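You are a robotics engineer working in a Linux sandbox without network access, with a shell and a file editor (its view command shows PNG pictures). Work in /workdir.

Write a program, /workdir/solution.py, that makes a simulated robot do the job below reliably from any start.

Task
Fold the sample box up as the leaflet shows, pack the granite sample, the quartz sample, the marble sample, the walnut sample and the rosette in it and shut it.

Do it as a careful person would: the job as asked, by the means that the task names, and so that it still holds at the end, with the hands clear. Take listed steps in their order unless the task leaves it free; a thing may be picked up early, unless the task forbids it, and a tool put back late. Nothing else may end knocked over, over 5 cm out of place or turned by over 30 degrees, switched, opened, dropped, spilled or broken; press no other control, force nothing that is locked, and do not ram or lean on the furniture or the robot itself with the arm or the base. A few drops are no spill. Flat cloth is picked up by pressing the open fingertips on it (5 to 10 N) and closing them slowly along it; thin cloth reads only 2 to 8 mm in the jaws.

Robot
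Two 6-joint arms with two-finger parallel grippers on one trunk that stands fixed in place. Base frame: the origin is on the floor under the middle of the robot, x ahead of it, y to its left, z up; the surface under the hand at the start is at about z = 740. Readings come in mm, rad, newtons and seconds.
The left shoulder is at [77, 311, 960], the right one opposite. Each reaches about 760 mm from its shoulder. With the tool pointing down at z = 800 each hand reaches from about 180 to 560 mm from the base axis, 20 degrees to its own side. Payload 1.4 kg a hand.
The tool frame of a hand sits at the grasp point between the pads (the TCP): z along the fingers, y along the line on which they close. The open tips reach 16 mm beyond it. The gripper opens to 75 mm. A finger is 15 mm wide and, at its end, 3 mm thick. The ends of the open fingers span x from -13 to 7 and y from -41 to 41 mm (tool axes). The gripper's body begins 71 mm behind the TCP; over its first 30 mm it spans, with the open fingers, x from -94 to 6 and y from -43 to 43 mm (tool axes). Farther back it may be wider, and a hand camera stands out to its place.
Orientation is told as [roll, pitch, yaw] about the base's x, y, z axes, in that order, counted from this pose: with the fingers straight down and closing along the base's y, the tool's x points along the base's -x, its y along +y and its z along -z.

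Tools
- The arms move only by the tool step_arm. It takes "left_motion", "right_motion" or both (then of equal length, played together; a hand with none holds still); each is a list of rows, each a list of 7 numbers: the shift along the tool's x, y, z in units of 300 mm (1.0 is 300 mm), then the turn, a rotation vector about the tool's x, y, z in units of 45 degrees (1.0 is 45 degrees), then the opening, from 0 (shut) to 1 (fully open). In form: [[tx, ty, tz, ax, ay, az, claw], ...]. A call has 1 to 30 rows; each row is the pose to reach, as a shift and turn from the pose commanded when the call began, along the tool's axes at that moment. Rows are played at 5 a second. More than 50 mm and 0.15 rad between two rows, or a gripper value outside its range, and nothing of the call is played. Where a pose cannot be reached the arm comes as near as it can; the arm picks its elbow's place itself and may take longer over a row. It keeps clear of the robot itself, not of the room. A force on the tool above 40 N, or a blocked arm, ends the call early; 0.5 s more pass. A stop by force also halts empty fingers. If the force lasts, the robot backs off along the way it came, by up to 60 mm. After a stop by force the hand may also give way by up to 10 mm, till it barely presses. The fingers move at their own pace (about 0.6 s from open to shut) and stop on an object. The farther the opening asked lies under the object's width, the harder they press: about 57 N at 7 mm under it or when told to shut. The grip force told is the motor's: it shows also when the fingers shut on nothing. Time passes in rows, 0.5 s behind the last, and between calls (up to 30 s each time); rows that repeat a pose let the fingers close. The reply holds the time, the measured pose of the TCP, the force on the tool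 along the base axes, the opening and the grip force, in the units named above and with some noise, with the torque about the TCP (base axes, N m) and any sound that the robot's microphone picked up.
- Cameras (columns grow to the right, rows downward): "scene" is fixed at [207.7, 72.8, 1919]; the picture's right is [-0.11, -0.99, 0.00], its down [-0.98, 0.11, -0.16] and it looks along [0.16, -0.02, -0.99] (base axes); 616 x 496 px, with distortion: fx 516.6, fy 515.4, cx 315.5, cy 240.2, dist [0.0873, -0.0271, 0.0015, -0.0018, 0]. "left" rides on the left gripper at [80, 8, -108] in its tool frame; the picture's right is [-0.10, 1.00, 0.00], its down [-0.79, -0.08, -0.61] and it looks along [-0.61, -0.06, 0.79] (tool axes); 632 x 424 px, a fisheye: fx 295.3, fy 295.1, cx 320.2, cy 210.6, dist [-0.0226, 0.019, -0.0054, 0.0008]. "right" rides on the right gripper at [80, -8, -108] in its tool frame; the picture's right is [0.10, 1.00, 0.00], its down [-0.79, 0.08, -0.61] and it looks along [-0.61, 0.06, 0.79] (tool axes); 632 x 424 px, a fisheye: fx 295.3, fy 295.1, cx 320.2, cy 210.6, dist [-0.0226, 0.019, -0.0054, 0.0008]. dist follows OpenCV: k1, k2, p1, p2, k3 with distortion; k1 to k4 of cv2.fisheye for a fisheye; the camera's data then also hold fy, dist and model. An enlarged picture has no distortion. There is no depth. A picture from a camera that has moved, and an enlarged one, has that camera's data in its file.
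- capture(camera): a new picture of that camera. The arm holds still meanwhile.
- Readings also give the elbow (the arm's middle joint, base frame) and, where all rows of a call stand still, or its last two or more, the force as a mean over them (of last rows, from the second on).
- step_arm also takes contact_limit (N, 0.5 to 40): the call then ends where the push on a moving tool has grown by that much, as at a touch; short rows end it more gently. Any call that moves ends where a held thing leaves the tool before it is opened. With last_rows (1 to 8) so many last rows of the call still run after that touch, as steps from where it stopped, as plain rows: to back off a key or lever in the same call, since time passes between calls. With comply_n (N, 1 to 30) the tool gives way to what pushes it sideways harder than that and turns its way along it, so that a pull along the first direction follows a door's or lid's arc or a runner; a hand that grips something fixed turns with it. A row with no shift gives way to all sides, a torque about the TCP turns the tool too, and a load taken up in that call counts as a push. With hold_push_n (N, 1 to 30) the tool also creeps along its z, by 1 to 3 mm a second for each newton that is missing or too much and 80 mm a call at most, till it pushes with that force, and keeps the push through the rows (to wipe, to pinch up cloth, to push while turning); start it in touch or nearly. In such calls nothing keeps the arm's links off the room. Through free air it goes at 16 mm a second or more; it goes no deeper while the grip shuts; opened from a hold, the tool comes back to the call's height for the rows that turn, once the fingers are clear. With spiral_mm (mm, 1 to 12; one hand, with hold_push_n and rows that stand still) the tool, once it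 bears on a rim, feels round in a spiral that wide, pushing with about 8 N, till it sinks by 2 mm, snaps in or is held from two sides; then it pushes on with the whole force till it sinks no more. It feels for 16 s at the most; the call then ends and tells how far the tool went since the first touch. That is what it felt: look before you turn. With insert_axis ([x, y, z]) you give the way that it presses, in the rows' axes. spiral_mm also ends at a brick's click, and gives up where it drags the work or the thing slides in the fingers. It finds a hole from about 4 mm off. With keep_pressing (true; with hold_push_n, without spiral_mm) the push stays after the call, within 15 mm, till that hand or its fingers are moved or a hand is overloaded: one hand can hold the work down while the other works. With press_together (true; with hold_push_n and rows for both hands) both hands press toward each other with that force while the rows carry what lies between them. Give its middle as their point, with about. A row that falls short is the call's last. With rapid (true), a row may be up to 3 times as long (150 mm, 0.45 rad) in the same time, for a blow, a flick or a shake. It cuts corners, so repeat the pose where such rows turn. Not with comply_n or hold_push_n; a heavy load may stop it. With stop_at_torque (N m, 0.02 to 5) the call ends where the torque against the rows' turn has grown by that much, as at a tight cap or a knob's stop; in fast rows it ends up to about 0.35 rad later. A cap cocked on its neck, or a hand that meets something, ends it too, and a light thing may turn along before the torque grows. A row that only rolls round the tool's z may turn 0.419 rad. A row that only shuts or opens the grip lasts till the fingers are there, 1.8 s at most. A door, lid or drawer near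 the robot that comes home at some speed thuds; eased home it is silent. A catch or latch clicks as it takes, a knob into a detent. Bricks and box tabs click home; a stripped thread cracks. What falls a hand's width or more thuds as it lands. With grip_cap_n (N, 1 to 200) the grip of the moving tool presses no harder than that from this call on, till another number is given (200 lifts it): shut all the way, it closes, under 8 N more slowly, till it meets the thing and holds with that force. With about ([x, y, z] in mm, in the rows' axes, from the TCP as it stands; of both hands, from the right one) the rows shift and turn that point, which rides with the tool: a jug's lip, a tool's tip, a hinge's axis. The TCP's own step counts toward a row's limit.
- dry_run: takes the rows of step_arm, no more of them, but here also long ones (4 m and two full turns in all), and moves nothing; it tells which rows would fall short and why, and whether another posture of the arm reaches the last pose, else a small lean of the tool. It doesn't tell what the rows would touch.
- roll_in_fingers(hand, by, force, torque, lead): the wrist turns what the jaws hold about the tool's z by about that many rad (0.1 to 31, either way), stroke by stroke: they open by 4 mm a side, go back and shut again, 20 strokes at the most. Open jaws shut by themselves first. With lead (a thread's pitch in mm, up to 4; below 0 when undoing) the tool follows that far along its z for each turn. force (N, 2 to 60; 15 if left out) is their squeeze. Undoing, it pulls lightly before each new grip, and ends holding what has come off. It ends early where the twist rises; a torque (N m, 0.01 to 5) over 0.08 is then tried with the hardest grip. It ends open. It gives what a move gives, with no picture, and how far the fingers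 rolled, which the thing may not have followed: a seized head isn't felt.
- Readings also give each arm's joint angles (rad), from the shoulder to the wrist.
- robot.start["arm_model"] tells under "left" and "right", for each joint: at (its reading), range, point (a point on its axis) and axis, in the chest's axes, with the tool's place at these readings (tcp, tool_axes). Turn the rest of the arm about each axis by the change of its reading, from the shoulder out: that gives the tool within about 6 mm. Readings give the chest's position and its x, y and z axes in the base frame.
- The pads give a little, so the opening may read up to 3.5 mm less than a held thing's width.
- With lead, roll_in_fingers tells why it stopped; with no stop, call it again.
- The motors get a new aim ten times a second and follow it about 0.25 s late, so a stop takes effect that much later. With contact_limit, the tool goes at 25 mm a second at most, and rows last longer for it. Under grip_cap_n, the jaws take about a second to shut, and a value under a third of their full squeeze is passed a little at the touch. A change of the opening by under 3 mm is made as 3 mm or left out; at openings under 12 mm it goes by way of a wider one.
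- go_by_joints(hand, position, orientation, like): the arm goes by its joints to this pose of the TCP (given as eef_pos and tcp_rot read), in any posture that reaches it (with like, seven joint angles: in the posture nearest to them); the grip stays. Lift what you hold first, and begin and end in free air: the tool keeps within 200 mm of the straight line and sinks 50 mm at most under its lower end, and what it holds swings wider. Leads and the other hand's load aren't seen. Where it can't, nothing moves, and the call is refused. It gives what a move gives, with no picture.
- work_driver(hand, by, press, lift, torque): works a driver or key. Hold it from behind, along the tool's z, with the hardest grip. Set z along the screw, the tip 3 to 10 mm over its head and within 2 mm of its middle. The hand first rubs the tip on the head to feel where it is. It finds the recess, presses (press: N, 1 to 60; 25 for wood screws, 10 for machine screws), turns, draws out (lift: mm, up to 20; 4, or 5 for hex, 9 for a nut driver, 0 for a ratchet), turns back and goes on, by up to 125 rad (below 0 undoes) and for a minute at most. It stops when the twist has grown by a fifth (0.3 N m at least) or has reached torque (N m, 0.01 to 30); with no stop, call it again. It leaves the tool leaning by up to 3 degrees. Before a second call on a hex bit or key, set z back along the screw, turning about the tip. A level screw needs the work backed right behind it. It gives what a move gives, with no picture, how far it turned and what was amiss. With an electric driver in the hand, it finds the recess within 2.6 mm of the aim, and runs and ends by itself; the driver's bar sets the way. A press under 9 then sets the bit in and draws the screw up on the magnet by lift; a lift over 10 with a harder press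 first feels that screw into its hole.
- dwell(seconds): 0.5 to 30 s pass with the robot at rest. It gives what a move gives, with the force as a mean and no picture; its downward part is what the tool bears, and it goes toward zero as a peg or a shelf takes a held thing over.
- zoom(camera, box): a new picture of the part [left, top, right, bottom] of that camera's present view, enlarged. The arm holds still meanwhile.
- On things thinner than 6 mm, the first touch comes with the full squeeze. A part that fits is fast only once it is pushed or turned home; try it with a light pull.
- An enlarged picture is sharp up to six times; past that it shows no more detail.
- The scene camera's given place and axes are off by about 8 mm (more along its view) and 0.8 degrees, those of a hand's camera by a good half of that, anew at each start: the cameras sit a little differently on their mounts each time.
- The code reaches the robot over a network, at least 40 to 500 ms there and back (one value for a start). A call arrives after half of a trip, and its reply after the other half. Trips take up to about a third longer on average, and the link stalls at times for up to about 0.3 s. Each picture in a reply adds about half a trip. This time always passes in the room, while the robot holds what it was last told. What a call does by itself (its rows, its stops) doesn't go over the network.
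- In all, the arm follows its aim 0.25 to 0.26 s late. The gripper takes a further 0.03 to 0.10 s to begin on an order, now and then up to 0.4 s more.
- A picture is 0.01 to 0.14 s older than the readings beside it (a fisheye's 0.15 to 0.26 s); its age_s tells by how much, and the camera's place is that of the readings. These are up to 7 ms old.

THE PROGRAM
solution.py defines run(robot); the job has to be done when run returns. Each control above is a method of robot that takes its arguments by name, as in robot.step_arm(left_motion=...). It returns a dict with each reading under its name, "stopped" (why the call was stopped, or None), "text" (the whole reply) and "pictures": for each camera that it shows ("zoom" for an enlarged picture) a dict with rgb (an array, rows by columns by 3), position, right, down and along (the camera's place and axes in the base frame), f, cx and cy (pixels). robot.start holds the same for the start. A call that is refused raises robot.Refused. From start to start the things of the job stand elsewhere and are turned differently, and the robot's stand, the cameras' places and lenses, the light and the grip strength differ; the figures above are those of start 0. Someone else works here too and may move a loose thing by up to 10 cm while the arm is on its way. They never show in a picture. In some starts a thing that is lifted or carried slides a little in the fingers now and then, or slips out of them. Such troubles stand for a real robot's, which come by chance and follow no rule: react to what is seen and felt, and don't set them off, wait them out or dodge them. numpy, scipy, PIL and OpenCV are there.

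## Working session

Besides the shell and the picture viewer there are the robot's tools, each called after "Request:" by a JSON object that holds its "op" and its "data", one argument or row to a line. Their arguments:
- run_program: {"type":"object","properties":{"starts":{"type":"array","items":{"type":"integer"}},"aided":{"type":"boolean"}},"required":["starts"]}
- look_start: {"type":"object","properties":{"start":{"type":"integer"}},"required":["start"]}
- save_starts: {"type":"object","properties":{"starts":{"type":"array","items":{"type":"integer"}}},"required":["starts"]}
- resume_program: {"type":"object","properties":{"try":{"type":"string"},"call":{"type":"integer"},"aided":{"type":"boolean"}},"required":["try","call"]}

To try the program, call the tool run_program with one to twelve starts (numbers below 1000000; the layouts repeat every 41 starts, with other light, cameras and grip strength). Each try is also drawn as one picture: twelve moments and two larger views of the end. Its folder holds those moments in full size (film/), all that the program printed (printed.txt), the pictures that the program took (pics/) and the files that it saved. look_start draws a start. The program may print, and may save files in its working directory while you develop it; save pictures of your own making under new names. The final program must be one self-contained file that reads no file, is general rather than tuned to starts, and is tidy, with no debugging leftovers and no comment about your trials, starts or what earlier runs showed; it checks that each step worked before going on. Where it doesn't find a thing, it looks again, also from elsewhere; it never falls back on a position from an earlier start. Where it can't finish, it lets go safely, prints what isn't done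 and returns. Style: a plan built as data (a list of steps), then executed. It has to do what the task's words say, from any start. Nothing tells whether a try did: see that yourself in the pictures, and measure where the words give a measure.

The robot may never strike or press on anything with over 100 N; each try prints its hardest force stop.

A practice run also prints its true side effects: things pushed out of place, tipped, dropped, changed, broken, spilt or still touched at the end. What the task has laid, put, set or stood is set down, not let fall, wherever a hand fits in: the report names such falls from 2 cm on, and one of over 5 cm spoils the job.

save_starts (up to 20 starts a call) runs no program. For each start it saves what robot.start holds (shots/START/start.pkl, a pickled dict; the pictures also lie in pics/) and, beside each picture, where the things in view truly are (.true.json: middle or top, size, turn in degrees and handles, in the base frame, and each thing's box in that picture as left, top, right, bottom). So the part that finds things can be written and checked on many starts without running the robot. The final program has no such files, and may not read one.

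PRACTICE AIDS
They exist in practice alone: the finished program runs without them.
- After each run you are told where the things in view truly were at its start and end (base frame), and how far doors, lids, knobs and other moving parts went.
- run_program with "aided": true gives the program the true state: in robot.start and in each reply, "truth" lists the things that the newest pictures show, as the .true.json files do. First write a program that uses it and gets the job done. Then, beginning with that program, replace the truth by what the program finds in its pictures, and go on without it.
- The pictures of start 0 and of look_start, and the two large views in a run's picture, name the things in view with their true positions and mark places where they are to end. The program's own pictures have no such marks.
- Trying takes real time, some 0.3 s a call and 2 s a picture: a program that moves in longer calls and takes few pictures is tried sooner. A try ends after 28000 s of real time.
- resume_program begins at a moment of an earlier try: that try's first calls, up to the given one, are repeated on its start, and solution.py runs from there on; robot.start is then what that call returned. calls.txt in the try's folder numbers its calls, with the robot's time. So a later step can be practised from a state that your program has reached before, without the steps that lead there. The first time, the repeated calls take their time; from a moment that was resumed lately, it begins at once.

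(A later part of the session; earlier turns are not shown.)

```bash
cd /workdir && cat src/a_base.py src/b_arm.py src/c_box.py
```

```text
import numpy as np
import cv2
from scipy import ndimage
from scipy.optimize import least_squares
from scipy.spatial.transform import Rotation

HANDS = ("left", "right")
OTHER = {"left": "right", "right": "left"}
TABLE_Z = 740.0
UP = np.array([0.0, 0.0, 1.0])
TOOL_DOWN = np.diag([-1.0, 1.0, -1.0])


class Trouble(Exception):
    """A step did not work."""


# ---------------------------------------------------------------- geometry

def vec(*v):
    return np.array(v, float)


def unit(v):
    v = np.asarray(v, float)
    return v / np.linalg.norm(v, axis=-1, keepdims=True)


def norm(v):
    return np.linalg.norm(v, axis=-1)


def sin(deg):
    return np.sin(np.radians(deg))


def cos(deg):
    return np.cos(np.radians(deg))


def wrap(deg, period=360.0):
    return (deg + period / 2) % period - period / 2


def rot(v):
    """Rotation matrix of a rotation vector."""
    return cv2.Rodrigues(np.asarray(v, float))[0]


def log_rot(R):
    return Rotation.from_matrix(R).as_rotvec()


def about(axis, deg):
    """Rotation matrices about a unit axis, for one angle or an array of them."""
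    K = np.cross(np.eye(3), axis)
    deg = np.asarray(deg, float)[..., None, None]
    return np.eye(3) + sin(deg) * K + (1 - cos(deg)) * (K @ K)


def rx(deg):
    return about((1, 0, 0), deg)


def ry(deg):
    return about((0, 1, 0), deg)


def rz(deg):
    return about((0, 0, 1), deg)


class Pose:
    """A place and a set of axes, or an array of them. `a @ b` chains poses, `a @ points` maps points."""

    def __init__(self, p=(0, 0, 0), R=None):
        self.p = np.array(p, float)
        self.R = np.eye(3) if R is None else np.array(R, float)

    @staticmethod
    def stack(poses):
        return Pose([a.p for a in poses], [a.R for a in poses])

    def __getitem__(self, index):
        return Pose(self.p[index], self.R[index])

    def __matmul__(self, other):
        if isinstance(other, Pose):
            return Pose(self @ other.p, self.R @ other.R)
        if self.R.ndim == 2:
            return np.asarray(other, float) @ self.R.T + self.p
        return np.einsum("...ij,...j->...i", self.R, np.asarray(other, float)) + self.p

    def spread(self, points):
        """All points mapped by each pose."""
        return points @ np.swapaxes(self.R, -1, -2) + self.p[..., None, :]

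    def inv(self):
        back = np.swapaxes(self.R, -1, -2)
        return Pose(-np.einsum("...ij,...j->...i", back, self.p), back)

    def shifted(self, d):
        return Pose(self.p + d, self.R)

    def towards(self, other, t):
        return Pose(self.p + t * (other.p - self.p), rot(t * log_rot(other.R @ self.R.T)) @ self.R)

    def yaw(self):
        return np.degrees(np.arctan2(self.R[..., 1, 0], self.R[..., 0, 0]))


def turn_about(point, R):
    point = np.asarray(point, float)
    return Pose(point - R @ point, R)


def on_table(x, y, yaw):
    return Pose(np.stack([x, y, np.full_like(x, TABLE_Z, float)], -1), rz(yaw))


def nudge(pose, x):
    return pose @ Pose(x[:3], rot(x[3:6]))


# -------------------------------------------------------------- kinematics
# Joints, in degrees and alike for both arms: azimuth, shoulder, elbow, wrist pitch, wrist swing, roll.

SHOULDER = {"left": vec(60, 300, 960), "right": vec(60, -300, 960)}
SHOULDER_OUT, UPPER_ARM, FOREARM, WRIST_LINK = 20.0, 264.0, np.hypot(245, 60), 74.0
FOREARM_KINK = np.degrees(np.arctan2(60, 245))
WRIST_TO_TCP = vec(44, 0, 166.3)
LOWEST = vec(-145, -88, FOREARM_KINK + 12, -88, -88, -118)
HIGHEST = vec(145, 118, 175, 88, 88, 118)
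LINK_MASS = vec(1.47, 0.98, 0.47, 0.40, 0.70)


def arm_points(hand, q):
    """The shoulder, the elbow and the two joints of the wrist."""
    pitch = np.cumsum(q[..., 1:4], -1) - (0, FOREARM_KINK, 0)
    links = vec(UPPER_ARM, FOREARM, WRIST_LINK)
    start = np.zeros_like(q[..., :1])
    out = SHOULDER_OUT + np.concatenate([start, np.cumsum(links * sin(pitch), -1)], -1)
    high = np.concatenate([start, np.cumsum(links * cos(pitch), -1)], -1)
    return SHOULDER[hand] + np.stack([out * cos(q[..., :1]), out * sin(q[..., :1]), high], -1)


def tool_at(hand, q):
    R = rz(q[..., 0]) @ ry(q[..., 1:4].sum(-1)) @ rx(q[..., 4]) @ rz(q[..., 5])
    return Pose(arm_points(hand, q)[..., 3, :] + R @ WRIST_TO_TCP, R)


def joints_for(hand, pose):
    """The joints for a pose; where it is too far, the elbow comes out below its range."""
    w = pose.p - pose.R @ WRIST_TO_TCP - SHOULDER[hand]
    azimuth = np.degrees(np.arctan2(w[..., 1], w[..., 0]))
    R = rz(-azimuth) @ pose.R
    swing = -np.degrees(np.arcsin(np.clip(R[..., 1, 2], -1, 1)))
    pitch = np.degrees(np.arctan2(R[..., 0, 2], R[..., 2, 2])) % 360
    across = R[..., 0, :] * cos(pitch)[..., None] - R[..., 2, :] * sin(pitch)[..., None]
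    roll = np.degrees(np.arctan2(-across[..., 1], across[..., 0]))
    out = norm(w[..., :2]) - SHOULDER_OUT - WRIST_LINK * sin(pitch)
    high = w[..., 2] - WRIST_LINK * cos(pitch)
    c = (out ** 2 + high ** 2 - UPPER_ARM ** 2 - FOREARM ** 2) / (2 * UPPER_ARM * FOREARM)
    bend = np.degrees(np.arccos(np.clip(c, -1, 1)))
    shoulder = np.degrees(np.arctan2(out, high) - np.arctan2(FOREARM * sin(bend), UPPER_ARM + FOREARM * cos(bend)))
    elbow = bend + FOREARM_KINK
    return np.stack([azimuth, shoulder, elbow - 60 * np.maximum(c - 1, 0), pitch - shoulder - elbow, swing, roll], -1)


def joint_room(q):
    """How far (degrees) the nearest joint is from the end of its range."""
    return np.minimum(q - LOWEST, HIGHEST - q).min(-1)


def joint_axes(hand, q):
    """A point on each joint's axis, and the axis."""
    points, R = arm_points(hand, q), rz(q[0]) @ ry(q[1:4].sum())
    return (np.r_[[SHOULDER[hand]], points, points[3:]],
            np.array([UP, R[:, 1], R[:, 1], R[:, 1], R[:, 0], (R @ rx(q[4]))[:, 2]]))


def joint_torques(hand, q, wrench):
    """What the joints bear (N m) of a force (N) and torque (N mm) at the TCP."""
    points, axes = joint_axes(hand, q)
    return (axes * (np.cross(tool_at(hand, q).p - points, wrench[:3]) + wrench[3:])).sum(1) / 1000


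def weight_torques(hand, q):
    points, axes = joint_axes(hand, q)
    middles = np.r_[(points[1:5] + points[2:6]) / 2, [tool_at(hand, q) @ (-40, 0, -90)]]
    pull = np.outer(LINK_MASS, -9.81e-3 * UP)
    return np.array([0.0] + [axes[i] @ np.cross(middles[i - 1:] - points[i], pull[i - 1:]).sum(0) for i in range(1, 6)])


# ------------------------------------------------------------------ motion

FRICTION_LAG = vec(0.17, 0.36, 0.23, 0.17, 0.23, 0.17)    # degrees that a joint trails its aim
GIVE = np.degrees(1 / vec(80, 80, 80, 10, 10, 10))        # degrees per N m that a joint yields
SAG = vec(0, 0.035, 0.04, 0.35, 0.1, 0)                   # the same for what the readings don't show
OPEN = 75.0
TIP = vec(0, 0, 16)
NO_PUSH = np.zeros(6)


def camera_pose(picture):
    R = np.c_[picture["right"], picture["down"], picture["along"]]
    return Pose(picture["position"], Rotation.from_matrix(R).as_matrix())


class Arm:
    """One arm. Poses are true ones: the readings corrected by the calibration."""

    def __init__(self, name, start):
        self.name = name
        self.offset = np.zeros(6)
        self.read(start)
        self.mount_told = self.told.inv() @ camera_pose(start["pictures"][name])
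        self.mount = self.mount_told
        self.gap = OPEN
        self.aim_at_reading()

    def read(self, reply):
        n = self.name
        self.told = Pose(reply[n + "_eef_pos"], Rotation.from_euler("xyz", reply[n + "_tcp_rot"]).as_matrix() @ TOOL_DOWN)
        self.q = joints_for(n, self.told)
        self.width, self.grip = reply[n + "_gripper_width"], reply[n + "_grip_force"]
        self.force = np.array(reply[n + "_wrist_force"])

    def aim_at_reading(self):
        self.aim, self.q_goal, self.lead, self.push = self.told, self.q, np.zeros(6), NO_PUSH

    def bend(self, q):
        return self.offset + SAG * weight_torques(self.name, q)

    def pose_at(self, q):
        return tool_at(self.name, q + self.bend(q))

    @property
    def pose(self):
        return self.pose_at(self.q)

    @property
    def goal(self):
        return self.pose_at(self.q_goal)

    def solve(self, goal):
        """The joint readings at which the tool truly has this pose."""
        q = joints_for(self.name, goal)
        return q - self.bend(q)

    def next_aim(self, goal, push):
        """The pose to command so that the tool gets to `goal` and exerts the wrench `push`."""
        q = self.solve(goal)
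        self.lead = np.clip(self.lead + 3 * (q - self.q_goal), -FRICTION_LAG, FRICTION_LAG)
        self.q_goal, self.push = q, push
        q = q + self.lead + GIVE * joint_torques(self.name, q, push)
        return tool_at(self.name, np.clip(q, LOWEST + 0.2, HIGHEST - 0.2))


class To:
    """A waypoint: pose, opening (mm) and loads; what is left out stays as it was.

    A load is a force (N) that the tool is to exert and the point of the tool where it does so."""

    def __init__(self, pose=None, gap=None, loads=None, speed=150.0, rows=1):
        self.pose, self.gap, self.loads, self.speed, self.rows = pose, gap, loads, speed, rows

    def placed(self, frame):
        return To(self.pose and frame @ self.pose, self.gap,
                  self.loads and [(frame.R @ force, point) for force, point in self.loads], self.speed, self.rows)

    def wrench(self, pose):
        return sum((np.r_[force, np.cross(pose.R @ point, force)] for force, point in self.loads), NO_PUSH)


class Body:
    """Both arms and the cameras."""

    def __init__(self, robot):
        self.robot = robot
        self.arms = {h: Arm(h, robot.start) for h in HANDS}
        self.reply = robot.start

    def take(self, reply):
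        self.reply = reply
        for arm in self.arms.values():
            arm.read(reply)
        return reply

    def wait(self, seconds):
        self.take(self.robot.dwell(seconds=seconds))

    @staticmethod
    def rows_of(arm, way):
        pose, gap, push, rows = arm.goal, arm.gap, arm.push, []
        for to in way:
            end = to.pose or pose
            end_gap = gap if to.gap is None else float(np.clip(to.gap, 0, OPEN))
            end_push = push if to.loads is None else to.wrench(end)
            travel = max(norm(end.p - pose.p), norm((end_push - push)[:3]) * 2.5)
            turn = norm(log_rot(end.R @ pose.R.T))
            n = int(np.ceil(max(to.rows, travel / (to.speed / 5), turn / (to.speed / 1500)) - 1e-6))
            for t in np.arange(1, n + 1) / n:
                rows.append((pose.towards(end, t), gap + t * (end_gap - gap), push + t * (end_push - push)))
            pose, gap, push = end, end_gap, end_push
        return rows

    def move(self, ways, frame=None, **options):
        """Plays waypoints, {hand: [waypoint, ...]}, given in `frame`; returns why it was stopped, or None."""
        rows = {h: self.rows_of(self.arms[h], [to.placed(frame) if frame else to for to in way]) for h, way in ways.items()}
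        longest = vec(47, 0.14) * (3 if options.get("rapid") else 1)
        aims = [{h: (self.arms[h].aim, self.arms[h].gap) for h in rows}]
        for i in range(max(len(r) for r in rows.values())):
            last, new = aims[-1], {}
            for h, r in rows.items():
                pose, gap, push = r[min(i, len(r) - 1)]
                new[h] = (self.arms[h].next_aim(pose, push), gap)
            steps = [last[h][0].inv() @ new[h][0] for h in rows]
            n = int(max((vec(norm(d.p), norm(log_rot(d.R))) / longest).max() for d in steps)) + 1
            aims += [{h: (last[h][0].towards(new[h][0], k / n), new[h][1]) for h in rows} for k in range(1, n + 1)]
        for first in range(1, len(aims), 30):
            motion = {}
            for h in rows:
                arm = self.arms[h]
                origin, motion[h + "_motion"] = arm.aim.inv(), []
                for arm.aim, arm.gap in (row[h] for row in aims[first:first + 30]):
                    d = origin @ arm.aim
                    motion[h + "_motion"].append([*(d.p / 300), *(log_rot(d.R) / (np.pi / 4)), arm.gap / OPEN])
            reply = self.take(self.robot.step_arm(**motion, **options))
            stopped = reply["stopped"] or next((key for key in reply if "out of reach" in key), None)
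            if stopped:
                for h in rows:
                    self.arms[h].aim_at_reading()
                return stopped
        return None

    def swing(self, hand, stops, gap=None):
        """Waypoints that take the arm by its joints through the joint angles `stops`."""
        arm, way = self.arms[hand], []
        q = arm.q_goal
        for end in np.clip(stops, LOWEST + 1, HIGHEST - 1):
            poses = tool_at(hand, q + np.outer(np.linspace(0, 1, 9), end - q))
            turn = sum(norm(log_rot(b @ a.T)) for a, b in zip(poses.R, poses.R[1:]))
            n = int(np.ceil(max(norm(np.diff(poses.p, axis=0)).sum() / 70, turn / 0.26)))
            way += [To(arm.pose_at(q + (end - q) * k / n), gap, [], speed=1000) for k in range(1, n + 1)]
            q = end
        return way

    def look(self, hand):
        """A picture of a hand's camera, placed by the calibration."""
        arm = self.arms[hand]
        return View(self.robot.capture(camera=hand)["pictures"][hand], arm.pose @ arm.mount)


# ----------------------------------------------------------------- the box
# Box frame: origin on the table under the middle of the floor, y toward the lid, z up.

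CARD = 3.0
HALF_OUTLINE = [
    (36.5, -188.6), (37.7, -191.5), (68.9, -191.5), (70.7, -188.6), (90.7, -188.6), (94.2, -133.8), (97.6, -133.6),
    (97.4, -79.3), (100.2, -79.3), (100.2, -138), (135.8, -138), (145.8, -118), (146, -79.2), (147.8, -79.2),
    (147.8, 79.2), (146, 79.2), (145.8, 118), (135.8, 138), (100.2, 138), (100.2, 79.2), (97.2, 79.2), (97, 134),
    (93, 134), (92.9, 140), (100.8, 141.7), (110.7, 148.4), (119, 157.9), (127.9, 171.5), (135.3, 187.5),
    (135.3, 263.7), (93.2, 279.7), (93, 287), (87.7, 287), (75.7, 330)]


def mirrored(half):
    return np.array(half + [(-x, y) for x, y in half[::-1]], float)


OUTLINE = mirrored(HALF_OUTLINE)
SLOTS = [np.array([(s * 34.7, -77.4), (s * 34.7, -72.5), (s * 71.9, -72.5), (s * 71.9, -77.4)])[::s] for s in (1, -1)]


class Panel:
    """A panel as it lies in the flat blank: its parent, a point of its crease, the way out from there, its corners."""

    def __init__(self, parent, crease, out, corners):
        self.parent, self.crease, self.out = parent, vec(*crease, CARD / 2), vec(*out, 0)
        self.axis = np.cross(self.out, UP)
        corners = np.array(corners, float)
        area = (corners[:, 0] * np.roll(corners[:, 1], -1) - corners[:, 1] * np.roll(corners[:, 0], -1)).sum()
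        self.corners = corners if area > 0 else corners[::-1]

    def frame(self, along=0.0):
        """On the table under the crease: x outward, y along the crease."""
        return Pose(self.crease * (1, 1, 0) - along * self.axis, np.c_[self.out, -self.axis, UP])


PANELS = {
    "floor": Panel(None, (0, 0), (0, 1), mirrored([(96.5, -81.6), (96.5, 81.6)])),
    "front wall": Panel("floor", (0, -81.6), (0, -1), mirrored([(97.5, -132.6), (97.5, -81.6)])),
    "wall top": Panel("front wall", (0, -132.6), (0, -1), mirrored([(93.8, -139.5), (94.2, -132.6)])),
    "inner wall": Panel("wall top", (0, -139.5), (0, -1), mirrored(HALF_OUTLINE[:5] + [(93.8, -139.5)])),
    "back wall": Panel("floor", (0, 81.6), (0, 1), mirrored([(97.1, 81.6), (97.1, 132.6)])),
    "lid": Panel("back wall", (0, 132.6), (0, 1), mirrored([(93, 132.6), (93, 285.7)])),
    "lid flap": Panel("lid", (0, 285.7), (0, 1), mirrored([(88, 285.7), (75.7, 330)]))}
SIDES = {"right": 1, "left": -1}
for side, s in SIDES.items():
    PANELS[side + " side"] = Panel("floor", (s * 96.5, 0), (s, 0), [(s * x, y) for x, y in (
        (96.5, -78), (147.8, -78), (147.8, 78), (96.5, 78))])
    for end, e in (("front", -1), ("back", 1)):
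        PANELS[f"{side} {end} ear"] = Panel(side + " side", (s * 123, e * 78), (0, e), [(s * x, e * y) for x, y in (
            (100.2, 78), (100.2, 138), (135.8, 138), (145.8, 118), (146, 78))])
    PANELS[side + " lid wing"] = Panel("lid", (s * 92.4, 225), (s, 0), [(s * x, y) for x, y in (
        [(92.4, 140)] + HALF_OUTLINE[24:30] + [(92.4, 280)])])


def fold(angles):
    """Where each panel's flat coordinates get to with the creases at these angles (numbers or arrays)."""
    poses = {}
    for name, panel in PANELS.items():
        R = about(panel.axis, angles.get(name, 0.0))
        turn = Pose(panel.crease - R @ panel.crease, R)
        poses[name] = poses[panel.parent] @ turn if panel.parent else turn
    return poses
```

```bash
cd /workdir && cat src/d_view.py src/e_strokes.py
```

```text
# ----------------------------------------------------------------- cameras

class View:
    """A picture with its lens and the place of its camera."""

    def __init__(self, picture, pose=None):
        self.rgb = np.asarray(picture["rgb"])
        self.pose = camera_pose(picture) if pose is None else pose
        self.focal = vec(picture["f"], picture.get("fy", picture["f"]))
        self.centre = vec(picture["cx"], picture["cy"])
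        self.model, self.dist = picture.get("model"), picture.get("dist")

    def project(self, points, pose=None):
        c = (pose or self.pose).inv() @ points
        x, y, z, k = c[..., 0], c[..., 1], c[..., 2], self.dist
        if self.model == "fisheye":
            r = np.hypot(x, y) + 1e-9
            a = np.arctan2(r, z)
            s = a * (1 + a ** 2 * (k[0] + a ** 2 * (k[1] + a ** 2 * (k[2] + a ** 2 * k[3])))) / r
            u, v = np.where(a < 1.06, x * s, -9), y * s
        else:
            z = np.maximum(z, 1e-3)
            u, v = np.clip(x / z, -1.5, 1.5), np.clip(y / z, -1.5, 1.5)
            if self.model == "radial":
                r2 = u * u + v * v
                s = 1 + r2 * (k[0] + r2 * (k[1] + r2 * k[4]))
                u, v = u * s + 2 * k[2] * u * v + k[3] * (r2 + 2 * u * u), v * s + k[2] * (r2 + 2 * v * v) + 2 * k[3] * u * v
        return np.stack([u, v], -1) * self.focal + self.centre


def sample(image, uv, outside=0):
    """Bilinear values of an image at pixel places of any shape."""
    uv = np.asarray(uv, np.float32)
    flat = uv.reshape(1, -1, 2) if uv.ndim != 3 else uv
    out = cv2.remap(image, flat, None, cv2.INTER_LINEAR, borderMode=cv2.BORDER_CONSTANT, borderValue=outside)
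    return out.reshape(uv.shape[:-1] + image.shape[2:])


# --------------------------------------------------------------- the blank

def edge_points(polygons, step=5.0, shortest=8.0):
    """Points along the sides of anticlockwise polygons, with their outward normals."""
    points, normals = [], []
    for polygon in polygons:
        for a, b in zip(polygon, np.roll(polygon, -1, 0)):
            length = np.linalg.norm(b - a)
            if length >= shortest:
                n = max(1, int((length - 4) / step))
                d = (b - a) / length
                points.append(a + np.outer(2 + (np.arange(n) + 0.5) / n * (length - 4), d))
                normals.append(np.tile([d[1], -d[0]], (n, 1)))
    return np.concatenate(points), np.concatenate(normals)


def dark_mask(view):
    """Where the picture shows the black grippers (or anything else as dark)."""
    value = cv2.GaussianBlur(view.rgb.max(2), (0, 0), 1)
    mask = cv2.morphologyEx((value < 0.45 * np.percentile(value, 90)).astype(np.uint8), cv2.MORPH_OPEN, np.ones((5, 5)))
    return cv2.dilate(mask, np.ones((9, 9))).astype(np.float32)


def find_edges(image, blocked, uv, normal, reach):
    """The steepest fall of brightness along each normal: its distance and whether there is one."""
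    blur = max(0.7, reach / 12)
    steps = np.arange(-reach - 1, reach + 1.01, 0.5)
    line = uv[:, None] + steps[None, :, None] * normal[:, None]
    value = sample(cv2.GaussianBlur(image, (0, 0), blur), line)
    bad = sample(blocked, line, 1) > 0.01
    fall = np.where(bad[:, 1:-1], 0, value[:, :-2] - value[:, 2:])
    i = np.clip(fall.argmax(1), 1, fall.shape[1] - 2)
    a, b, c = (fall[np.arange(len(i)), i + k] for k in (-1, 0, 1))
    distance = steps[1:-1][i] + 0.5 * np.clip(0.5 * (a - c) / (a - 2 * b + c - 1e-6), -1, 1)
    return distance, (b > 5.6 / blur) & (a > 0) & (c > 0) & ~bad[:, len(steps) // 2]


def fit_blank(view, blank, reaches=(30, 20, 12, 8, 5, 3, 3)):
    """The camera's pose relative to the flat blank, its information matrix and the count of agreeing edge points."""
    flat, normals = edge_points([OUTLINE] + SLOTS)
    slit = (np.abs(np.abs(flat[:, 0]) - 98.5) < 2.5) & (np.abs(flat[:, 1]) < 139) & (np.abs(normals[:, 0]) > 0.9)
    narrow = slit | ((np.abs(flat[:, 1] + 75) < 4) & (np.abs(flat[:, 0]) < 73))
    points = np.c_[flat, np.full(len(flat), CARD)]
    normals = np.c_[normals, np.zeros(len(flat))]
    blue, blocked = view.rgb[..., 2].astype(np.float32), dark_mask(view)
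    camera = blank.inv() @ view.pose
    for reach in reaches:
        uv = view.project(points, camera)
        along = unit(view.project(points + np.cross(UP, normals), camera) - uv + 1e-9)
        n = np.c_[along[:, 1], -along[:, 0]]
        n *= np.sign(((view.project(points + normals, camera) - uv) * n).sum(1))[:, None]
        distance, found = find_edges(blue, blocked, uv, n, reach)
        found &= ~narrow | (reach <= 4)
        J = np.stack([((view.project(points, nudge(camera, e)) - uv) * n).sum(1) / e.sum()
                      for e in np.diag([0.1] * 3 + [1e-3] * 3)], 1)
        J[~found] = 0
        x = np.zeros(6)
        for k in range(8):
            weight = found / (1 + ((distance - J @ x) / max(0.4, reach / 4 / (1 + k / 3))) ** 2) ** 2
            H = (J.T * weight) @ J + np.diag([1e-3] * 3 + [1e2] * 3)
            x = np.linalg.solve(H, (J.T * weight) @ distance)
        camera = nudge(camera, x)
    return camera, H, int((weight > 0.5).sum())


# ------------------------------------------------------------- calibration

def calibrate(arms, shots, blank):
    """Fits joint offsets, camera mounts and the blank's pose to shots (hand, q, camera in the blank, information)."""
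    fixed = []
    for hand, q, seen, H in shots:
        spread = 0.3 ** 2 * np.linalg.inv(H) + np.diag([0.5 ** 2] * 3 + [np.radians(0.12) ** 2] * 3)
        fixed.append((q + SAG * weight_torques(hand, q), np.linalg.cholesky(np.linalg.inv(spread)).T))
    prior = np.r_[np.tile(np.r_[[0.8, 0.6, 0.6, 1.5, 1.5, 1.5], [4.0] * 3, np.radians([0.5] * 3)], 2), 50, 50, 0.3, 0.3]

    def unpack(x):
        x = x * prior
        mounts = {h: nudge(arms[h].mount_told, x[12 * i + 6:12 * i + 12]) for i, h in enumerate(HANDS)}
        return {h: x[12 * i:12 * i + 6] for i, h in enumerate(HANDS)}, mounts, nudge(blank, [*x[24:27], 0, 0, x[27]])

    def misses(x):
        offsets, mounts, place = unpack(x)
        out = []
        for (hand, _, seen, _), (q, weight) in zip(shots, fixed):
            d = (place @ seen).inv() @ tool_at(hand, q + offsets[hand]) @ mounts[hand]
            out.append(weight @ np.r_[d.p, log_rot(d.R)])
        return np.r_[np.concatenate(out), x]

    best = least_squares(misses, np.zeros(28), loss="soft_l1", f_scale=2.0, max_nfev=12)
    offsets, mounts, place = unpack(best.x)
    for h in HANDS:
        arms[h].offset, arms[h].mount = offsets[h], mounts[h]
    return place, np.linalg.norm(best.fun[:-28].reshape(-1, 6), axis=1)


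# ----------------------------------------------------------------- strokes
# A stroke is a list of waypoints in the frame of the box or of one of its creases.

def upright(camera, lean=0.0, toward=0.0):
    """Tool axes with the fingers down and the camera toward azimuth `camera`; the top then leans toward `toward`."""
    return rz(toward) @ ry(lean) @ rz(camera - toward) @ np.diag([1.0, -1.0, -1.0])


def tool(at, R, point=TIP):
    """The pose that has `point` of the tool at `at`."""
    return Pose(at - R @ point, R)


def across(lean, side, tilt):
    """Tool axes for fingers that close across a crease. The top leans outward by `lean` and toward the camera,
    which is on `side`, by `tilt`."""
    return ry(lean) @ rx(-tilt * side) @ upright(90 * side)


def rim(width, angle, strip=0.0):
    """The lower edge of a panel's free rim in its crease's frame; a strip behind the crease turns half as far."""
    return vec(0, 0, CARD / 2) + ry(-angle) @ vec(width, 0, -CARD / 2) + (ry(-angle / 2) - np.eye(3)) @ vec(strip, 0, 0)


class Flip:
    """Starts a panel off the table: one fingertip pins the card behind the crease, the other grips the rim and
    the hand rolls over."""

    ROLL, PIN, SQUEEZE = 34.0, 24.0, 17

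    def __init__(self, width, side, tilt, rest=0.0, behind=4.0):
        self.side, self.tilt, self.pin = side, tilt, vec(-behind, 0, CARD)
        self.span = rim(width, rest)[0] + behind - 3

    def at(self, roll, wider=0.0, shift=(0, 0, 0), pin=0.0, lift=0.0, **how):
        gap = self.span + wider
        inner, outer = vec(6 * np.sign(self.tilt), -self.side * (gap / 2 + 3), 16), vec(0, self.side * gap / 2, 16)
        pose = tool(self.pin + shift, across(3 - roll, self.side, self.tilt), inner)
        lift = lift * (ry(-roll) @ UP)
        return To(pose, gap if wider else None, [(-pin * UP - lift, inner), (lift, outer)], **how)

    def land(self):
        return [self.at(0, 7, (-2, 0, 25)), self.at(0, 7, (-2, 0, 8)), self.at(0, 7, (-2, 0, -1), speed=50),
                self.at(0, 7, (-2, 0, -1), self.PIN - 3, -7, speed=100)]

    def roll(self, start, end):
        return [self.at(a, pin=self.PIN, lift=6 * min(a / 24, 1)) for a in np.linspace(start, end, 3)[1:]]

    def leave(self):
        return [self.at(self.ROLL, 12, pin=8, rows=2), self.at(self.ROLL, 12, (0, 0, 2)), self.at(self.ROLL, 12, (0, 0, 30))]

    def keys(self):
        return [self.land()[0], self.at(0), self.at(self.ROLL), self.leave()[-1]]


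class Bend:
    """Forks the rim of a raised panel, pinches it and bends it well over, so that it springs back about upright."""

    TOP = 124.0

    def __init__(self, width, side, tilt, rest=15.0, lean=15.0, strip=0.0):
        self.width, self.side, self.tilt, self.rest, self.strip = width, side, tilt, rest, strip
        self.lean = min(lean, 90 - rest)
        self.depth = min((rim(width, rest)[2] - 3 * sin(self.lean) - 0.5) / cos(self.lean) - 6 * abs(sin(tilt)), 24)

    def gap(self, angle):
        slant = max(90 - self.lean - angle, 0)
        return (self.depth * sin(slant) + CARD) / cos(slant)

    def at(self, angle, wider=0.0, shift=(0, 0, 0), lean=None, press=0.0, **how):
        gap = min(self.gap(angle) + max(wider, 0), OPEN)
        R = across(min(self.lean, 90 - angle) if lean is None else lean, self.side, self.tilt)
        pose = tool(rim(self.width, angle, self.strip * (angle > self.rest)) + shift, R, vec(0, self.side * gap / 2, 16 - self.depth))
        return To(pose, gap + min(wider, 0), [(-press * UP, TIP)], **how)

    def fork(self):
        return [self.at(self.rest, 12, (8, 0, 30)), self.at(self.rest, 12, (5, 0, 0), speed=80), self.at(self.rest, rows=2)]

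    def bend(self):
        return ([self.at(a, -2) for a in np.linspace(self.rest, 90 - self.lean, 9)[1:]] + [self.at(90 - self.lean, -3)]
                + [self.at(a, -3, press=4) for a in np.linspace(90 - self.lean, self.TOP, 8)[1:]])

    def leave(self):
        return [self.at(a, -3) for a in (105, 90, 75)] + [self.at(75, 24, (8, 0, 0), rows=2), self.at(75, 24, (10, 0, 40))]

    def keys(self):
        return self.fork()[:2] + [self.at(90), self.at(self.TOP), self.leave()[-1]]


class Hold:
    """The shut fingertips pressed on the card."""

    def __init__(self, place, camera, lean, toward):
        self.place, self.R = vec(*place, CARD), upright(camera, lean, toward)
        self.corner = vec(6, 3, 16) * np.r_[-np.sign(np.round(self.R[2, :2], 2)), 1]

    def at(self, height, press=0.0, **how):
        return To(tool(self.place + height * UP, self.R, self.corner), 0, [(-press * UP, self.corner)], **how)

    def land(self, press):
        return [self.at(80), self.at(8), self.at(-1, speed=50), self.at(-1, press, speed=100)]

    def leave(self):
        return [self.at(-1), self.at(80)]

    def keys(self):
        return [self.at(80), self.at(0)]


class Twist:
    """Pinches an ear from above and turns it round its crease; in the frame of its side's crease."""

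    TOP = 110.0

    def __init__(self, end, side, tilt, wall, rest=70.0, start=0.0):
        self.end, self.side, self.tilt, self.wall, self.rest, self.start = end, side, tilt, wall, rest, start

    def at(self, angle, gap=0.0, out=0.0, wall=None, **how):
        wall = self.wall if wall is None else wall
        radius = 32 if self.side != self.end else 42
        ear = turn_about((0, 0, CARD / 2), ry(90 - wall)) @ turn_about((0, self.end * 78, 0), rz(self.end * angle))
        return To(ear @ tool(vec(0, self.end * (78 + radius), 30 + out), across(0, self.side, self.tilt)), gap, [], **how)

    def fork(self):
        top = Pose(rim(45, self.rest) - rim(45, self.wall))
        return [self.at(self.start, 40, 55).placed(top), self.at(self.start, 40, speed=100).placed(top), self.at(self.start, 3, rows=3)]

    def turn(self):
        return [self.at(self.start)] + [self.at(a, speed=np.interp(a, (30, 80), (150, 50))) for a in np.linspace(self.start, self.TOP, 10)[1:]] + [self.at(self.TOP, rows=10)]

    def leave(self):
        return [self.at(90), self.at(75), self.at(75, 36, wall=(self.wall + self.rest) / 2, rows=3), self.at(75, 36, 60, wall=(self.wall + self.rest) / 2)]

    def keys(self):
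        return self.fork()[:2] + [self.at(a) for a in (45, 90, self.TOP)] + self.leave()[-1:]


# -------------------------------------------------------------- clearance

HAND_BALLS = np.array([(-44, 0, -100, 62), (-44, 0, -166, 50), (80, 0, -108, 32), (35, 0, -112, 28), (-62, 0, -55, 38),
                       (-15, 0, -35, 26)], float)
BALL_RADII = np.r_[HAND_BALLS[:, 3], 45, 42, 42, 42]
CHEST = vec(-60, -410, 845), vec(172, 410, 918)


def balls(hand, pose):
    """The middles of balls that cover the hand and the forearm, and the joints' room."""
    q = joints_for(hand, pose)
    points = arm_points(hand, q)
    forearm = points[..., 2:3, :] + vec(0, 0.3, 0.6, 0.9)[:, None] * (points[..., 1:2, :] - points[..., 2:3, :])
    return np.concatenate([pose.spread(HAND_BALLS[:, :3]), forearm], -2), joint_room(q)


def outside(points, low, high):
    return norm(np.maximum(np.maximum(low - points, points - high), 0))


def apart(a, b):
    """The gap between two arms' balls."""
    return (norm(a[..., :, None, :] - b[..., None, :, :]) - BALL_RADII[:, None] - BALL_RADII).min((-1, -2))


class Raise:
    """Pinches the standing inner wall and lifts the front wall by it; in the frame of the front wall's crease."""

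    TOP, DEPTH = 75.0, 22.0

    def __init__(self, side, tilt, rest=72.0, most=105.0):
        self.side, self.tilt, self.rest, self.most = side, tilt, rest, most

    def at(self, angle, gap=0.0, out=0.0, lift=0.0, **how):
        slope = min(self.rest + angle, np.interp(angle, (0, self.TOP), (self.rest + 15, self.most)))
        place = vec(0, 0, CARD / 2) + ry(-angle) @ vec(57.9, 0, 0) + ry(-slope) @ vec(49.1 - self.DEPTH + out, 0, 0)
        return To(tool(place, across(90 - slope, self.side, self.tilt)), gap, [(ry(-angle) @ UP * lift, TIP)], **how)

    def fork(self):
        return [self.at(0, 36, 55), self.at(0, 36, speed=100), self.at(0, 3, rows=3)]

    def lift(self):
        return [self.at(0)] + [self.at(a, lift=2.5, speed=100) for a in np.linspace(0, self.TOP, 9)[1:]] + [self.at(self.TOP, lift=2.5, rows=10)]

    def leave(self):
        return [self.at(60), self.at(42), self.at(42, 40, rows=3), self.at(42, 40, 45)]

    def keys(self):
        return self.fork()[:2] + [self.at(35), self.at(self.TOP)] + self.leave()[-1:]


class Roll:
    """One finger stands the front wall up and backs it; the other then rolls the inner wall down over the ears."""

    def __init__(self, side, tilt, rest=40.0, lean=42.0, along=0.0):
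        self.side, self.tilt, self.rest, self.lean, self.along = side, tilt, rest, lean, along

    def at(self, y, z, lean=None, gap=OPEN, back=(0, 0), lead=(0, 0), squeeze=0.0, speed=80, **how):
        """The backing pad's tip is at (y, z); `back` and `lead` are the two fingers' forces."""
        tips = [vec(6 * np.sign(self.tilt), k * self.side * gap / 2, 16) for k in (1, -1)]
        R = rz(-90) @ across(self.lean if lean is None else lean, self.side, self.tilt)
        return To(tool(vec(self.along, y, z), R, tips[0]), gap - squeeze, [(vec(0, *f), tip) for f, tip in zip((back, lead), tips)], speed, **how)

    def behind(self, angle, clear=0.0, out=0.0, push=0.0, **how):
        along, normal = vec(-cos(angle), sin(angle)), vec(sin(angle), cos(angle))
        return self.at(*(vec(-81.6, 1.5) + (42 + out) * along - (1.5 + clear) * normal), back=push * normal, **how)

    def land(self):
        return [self.behind(self.rest, 5, 75), self.behind(self.rest, 14, 25, speed=150), self.behind(self.rest, 12)]

    def stand(self):
        return [self.behind(a, push=np.interp(a - self.rest, (0, 25), (0, 4))) for a in np.linspace(self.rest, 90, 6)] + [self.behind(90, push=4, gap=56, rows=3)]

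    def over(self, angles):
        way = []
        for a in angles:
            top = np.interp(a, (72, 180), (0, 60))
            tip = vec(-81.6, 52.5) + 6.9 * vec(sin(top), cos(top)) + 34 * vec(sin(a), cos(a)) + 1.5 * vec(-cos(a), sin(a))
            low = min(np.interp(a, (70, 120, 150), (43, 35, 30)), tip[1])
            d = tip - (-83, low)
            press = np.interp(a, (70, 110), (0, 5))
            way.append(self.at(-83, low, np.degrees(np.arctan2(d[1], d[0])), norm(d), back=(np.interp(a, (90, 150), (4, 0)), 0), lead=(0, -press)))
        return way

    def keys(self):
        return self.land() + self.stand()[-1:] + self.over((120, 180))
```

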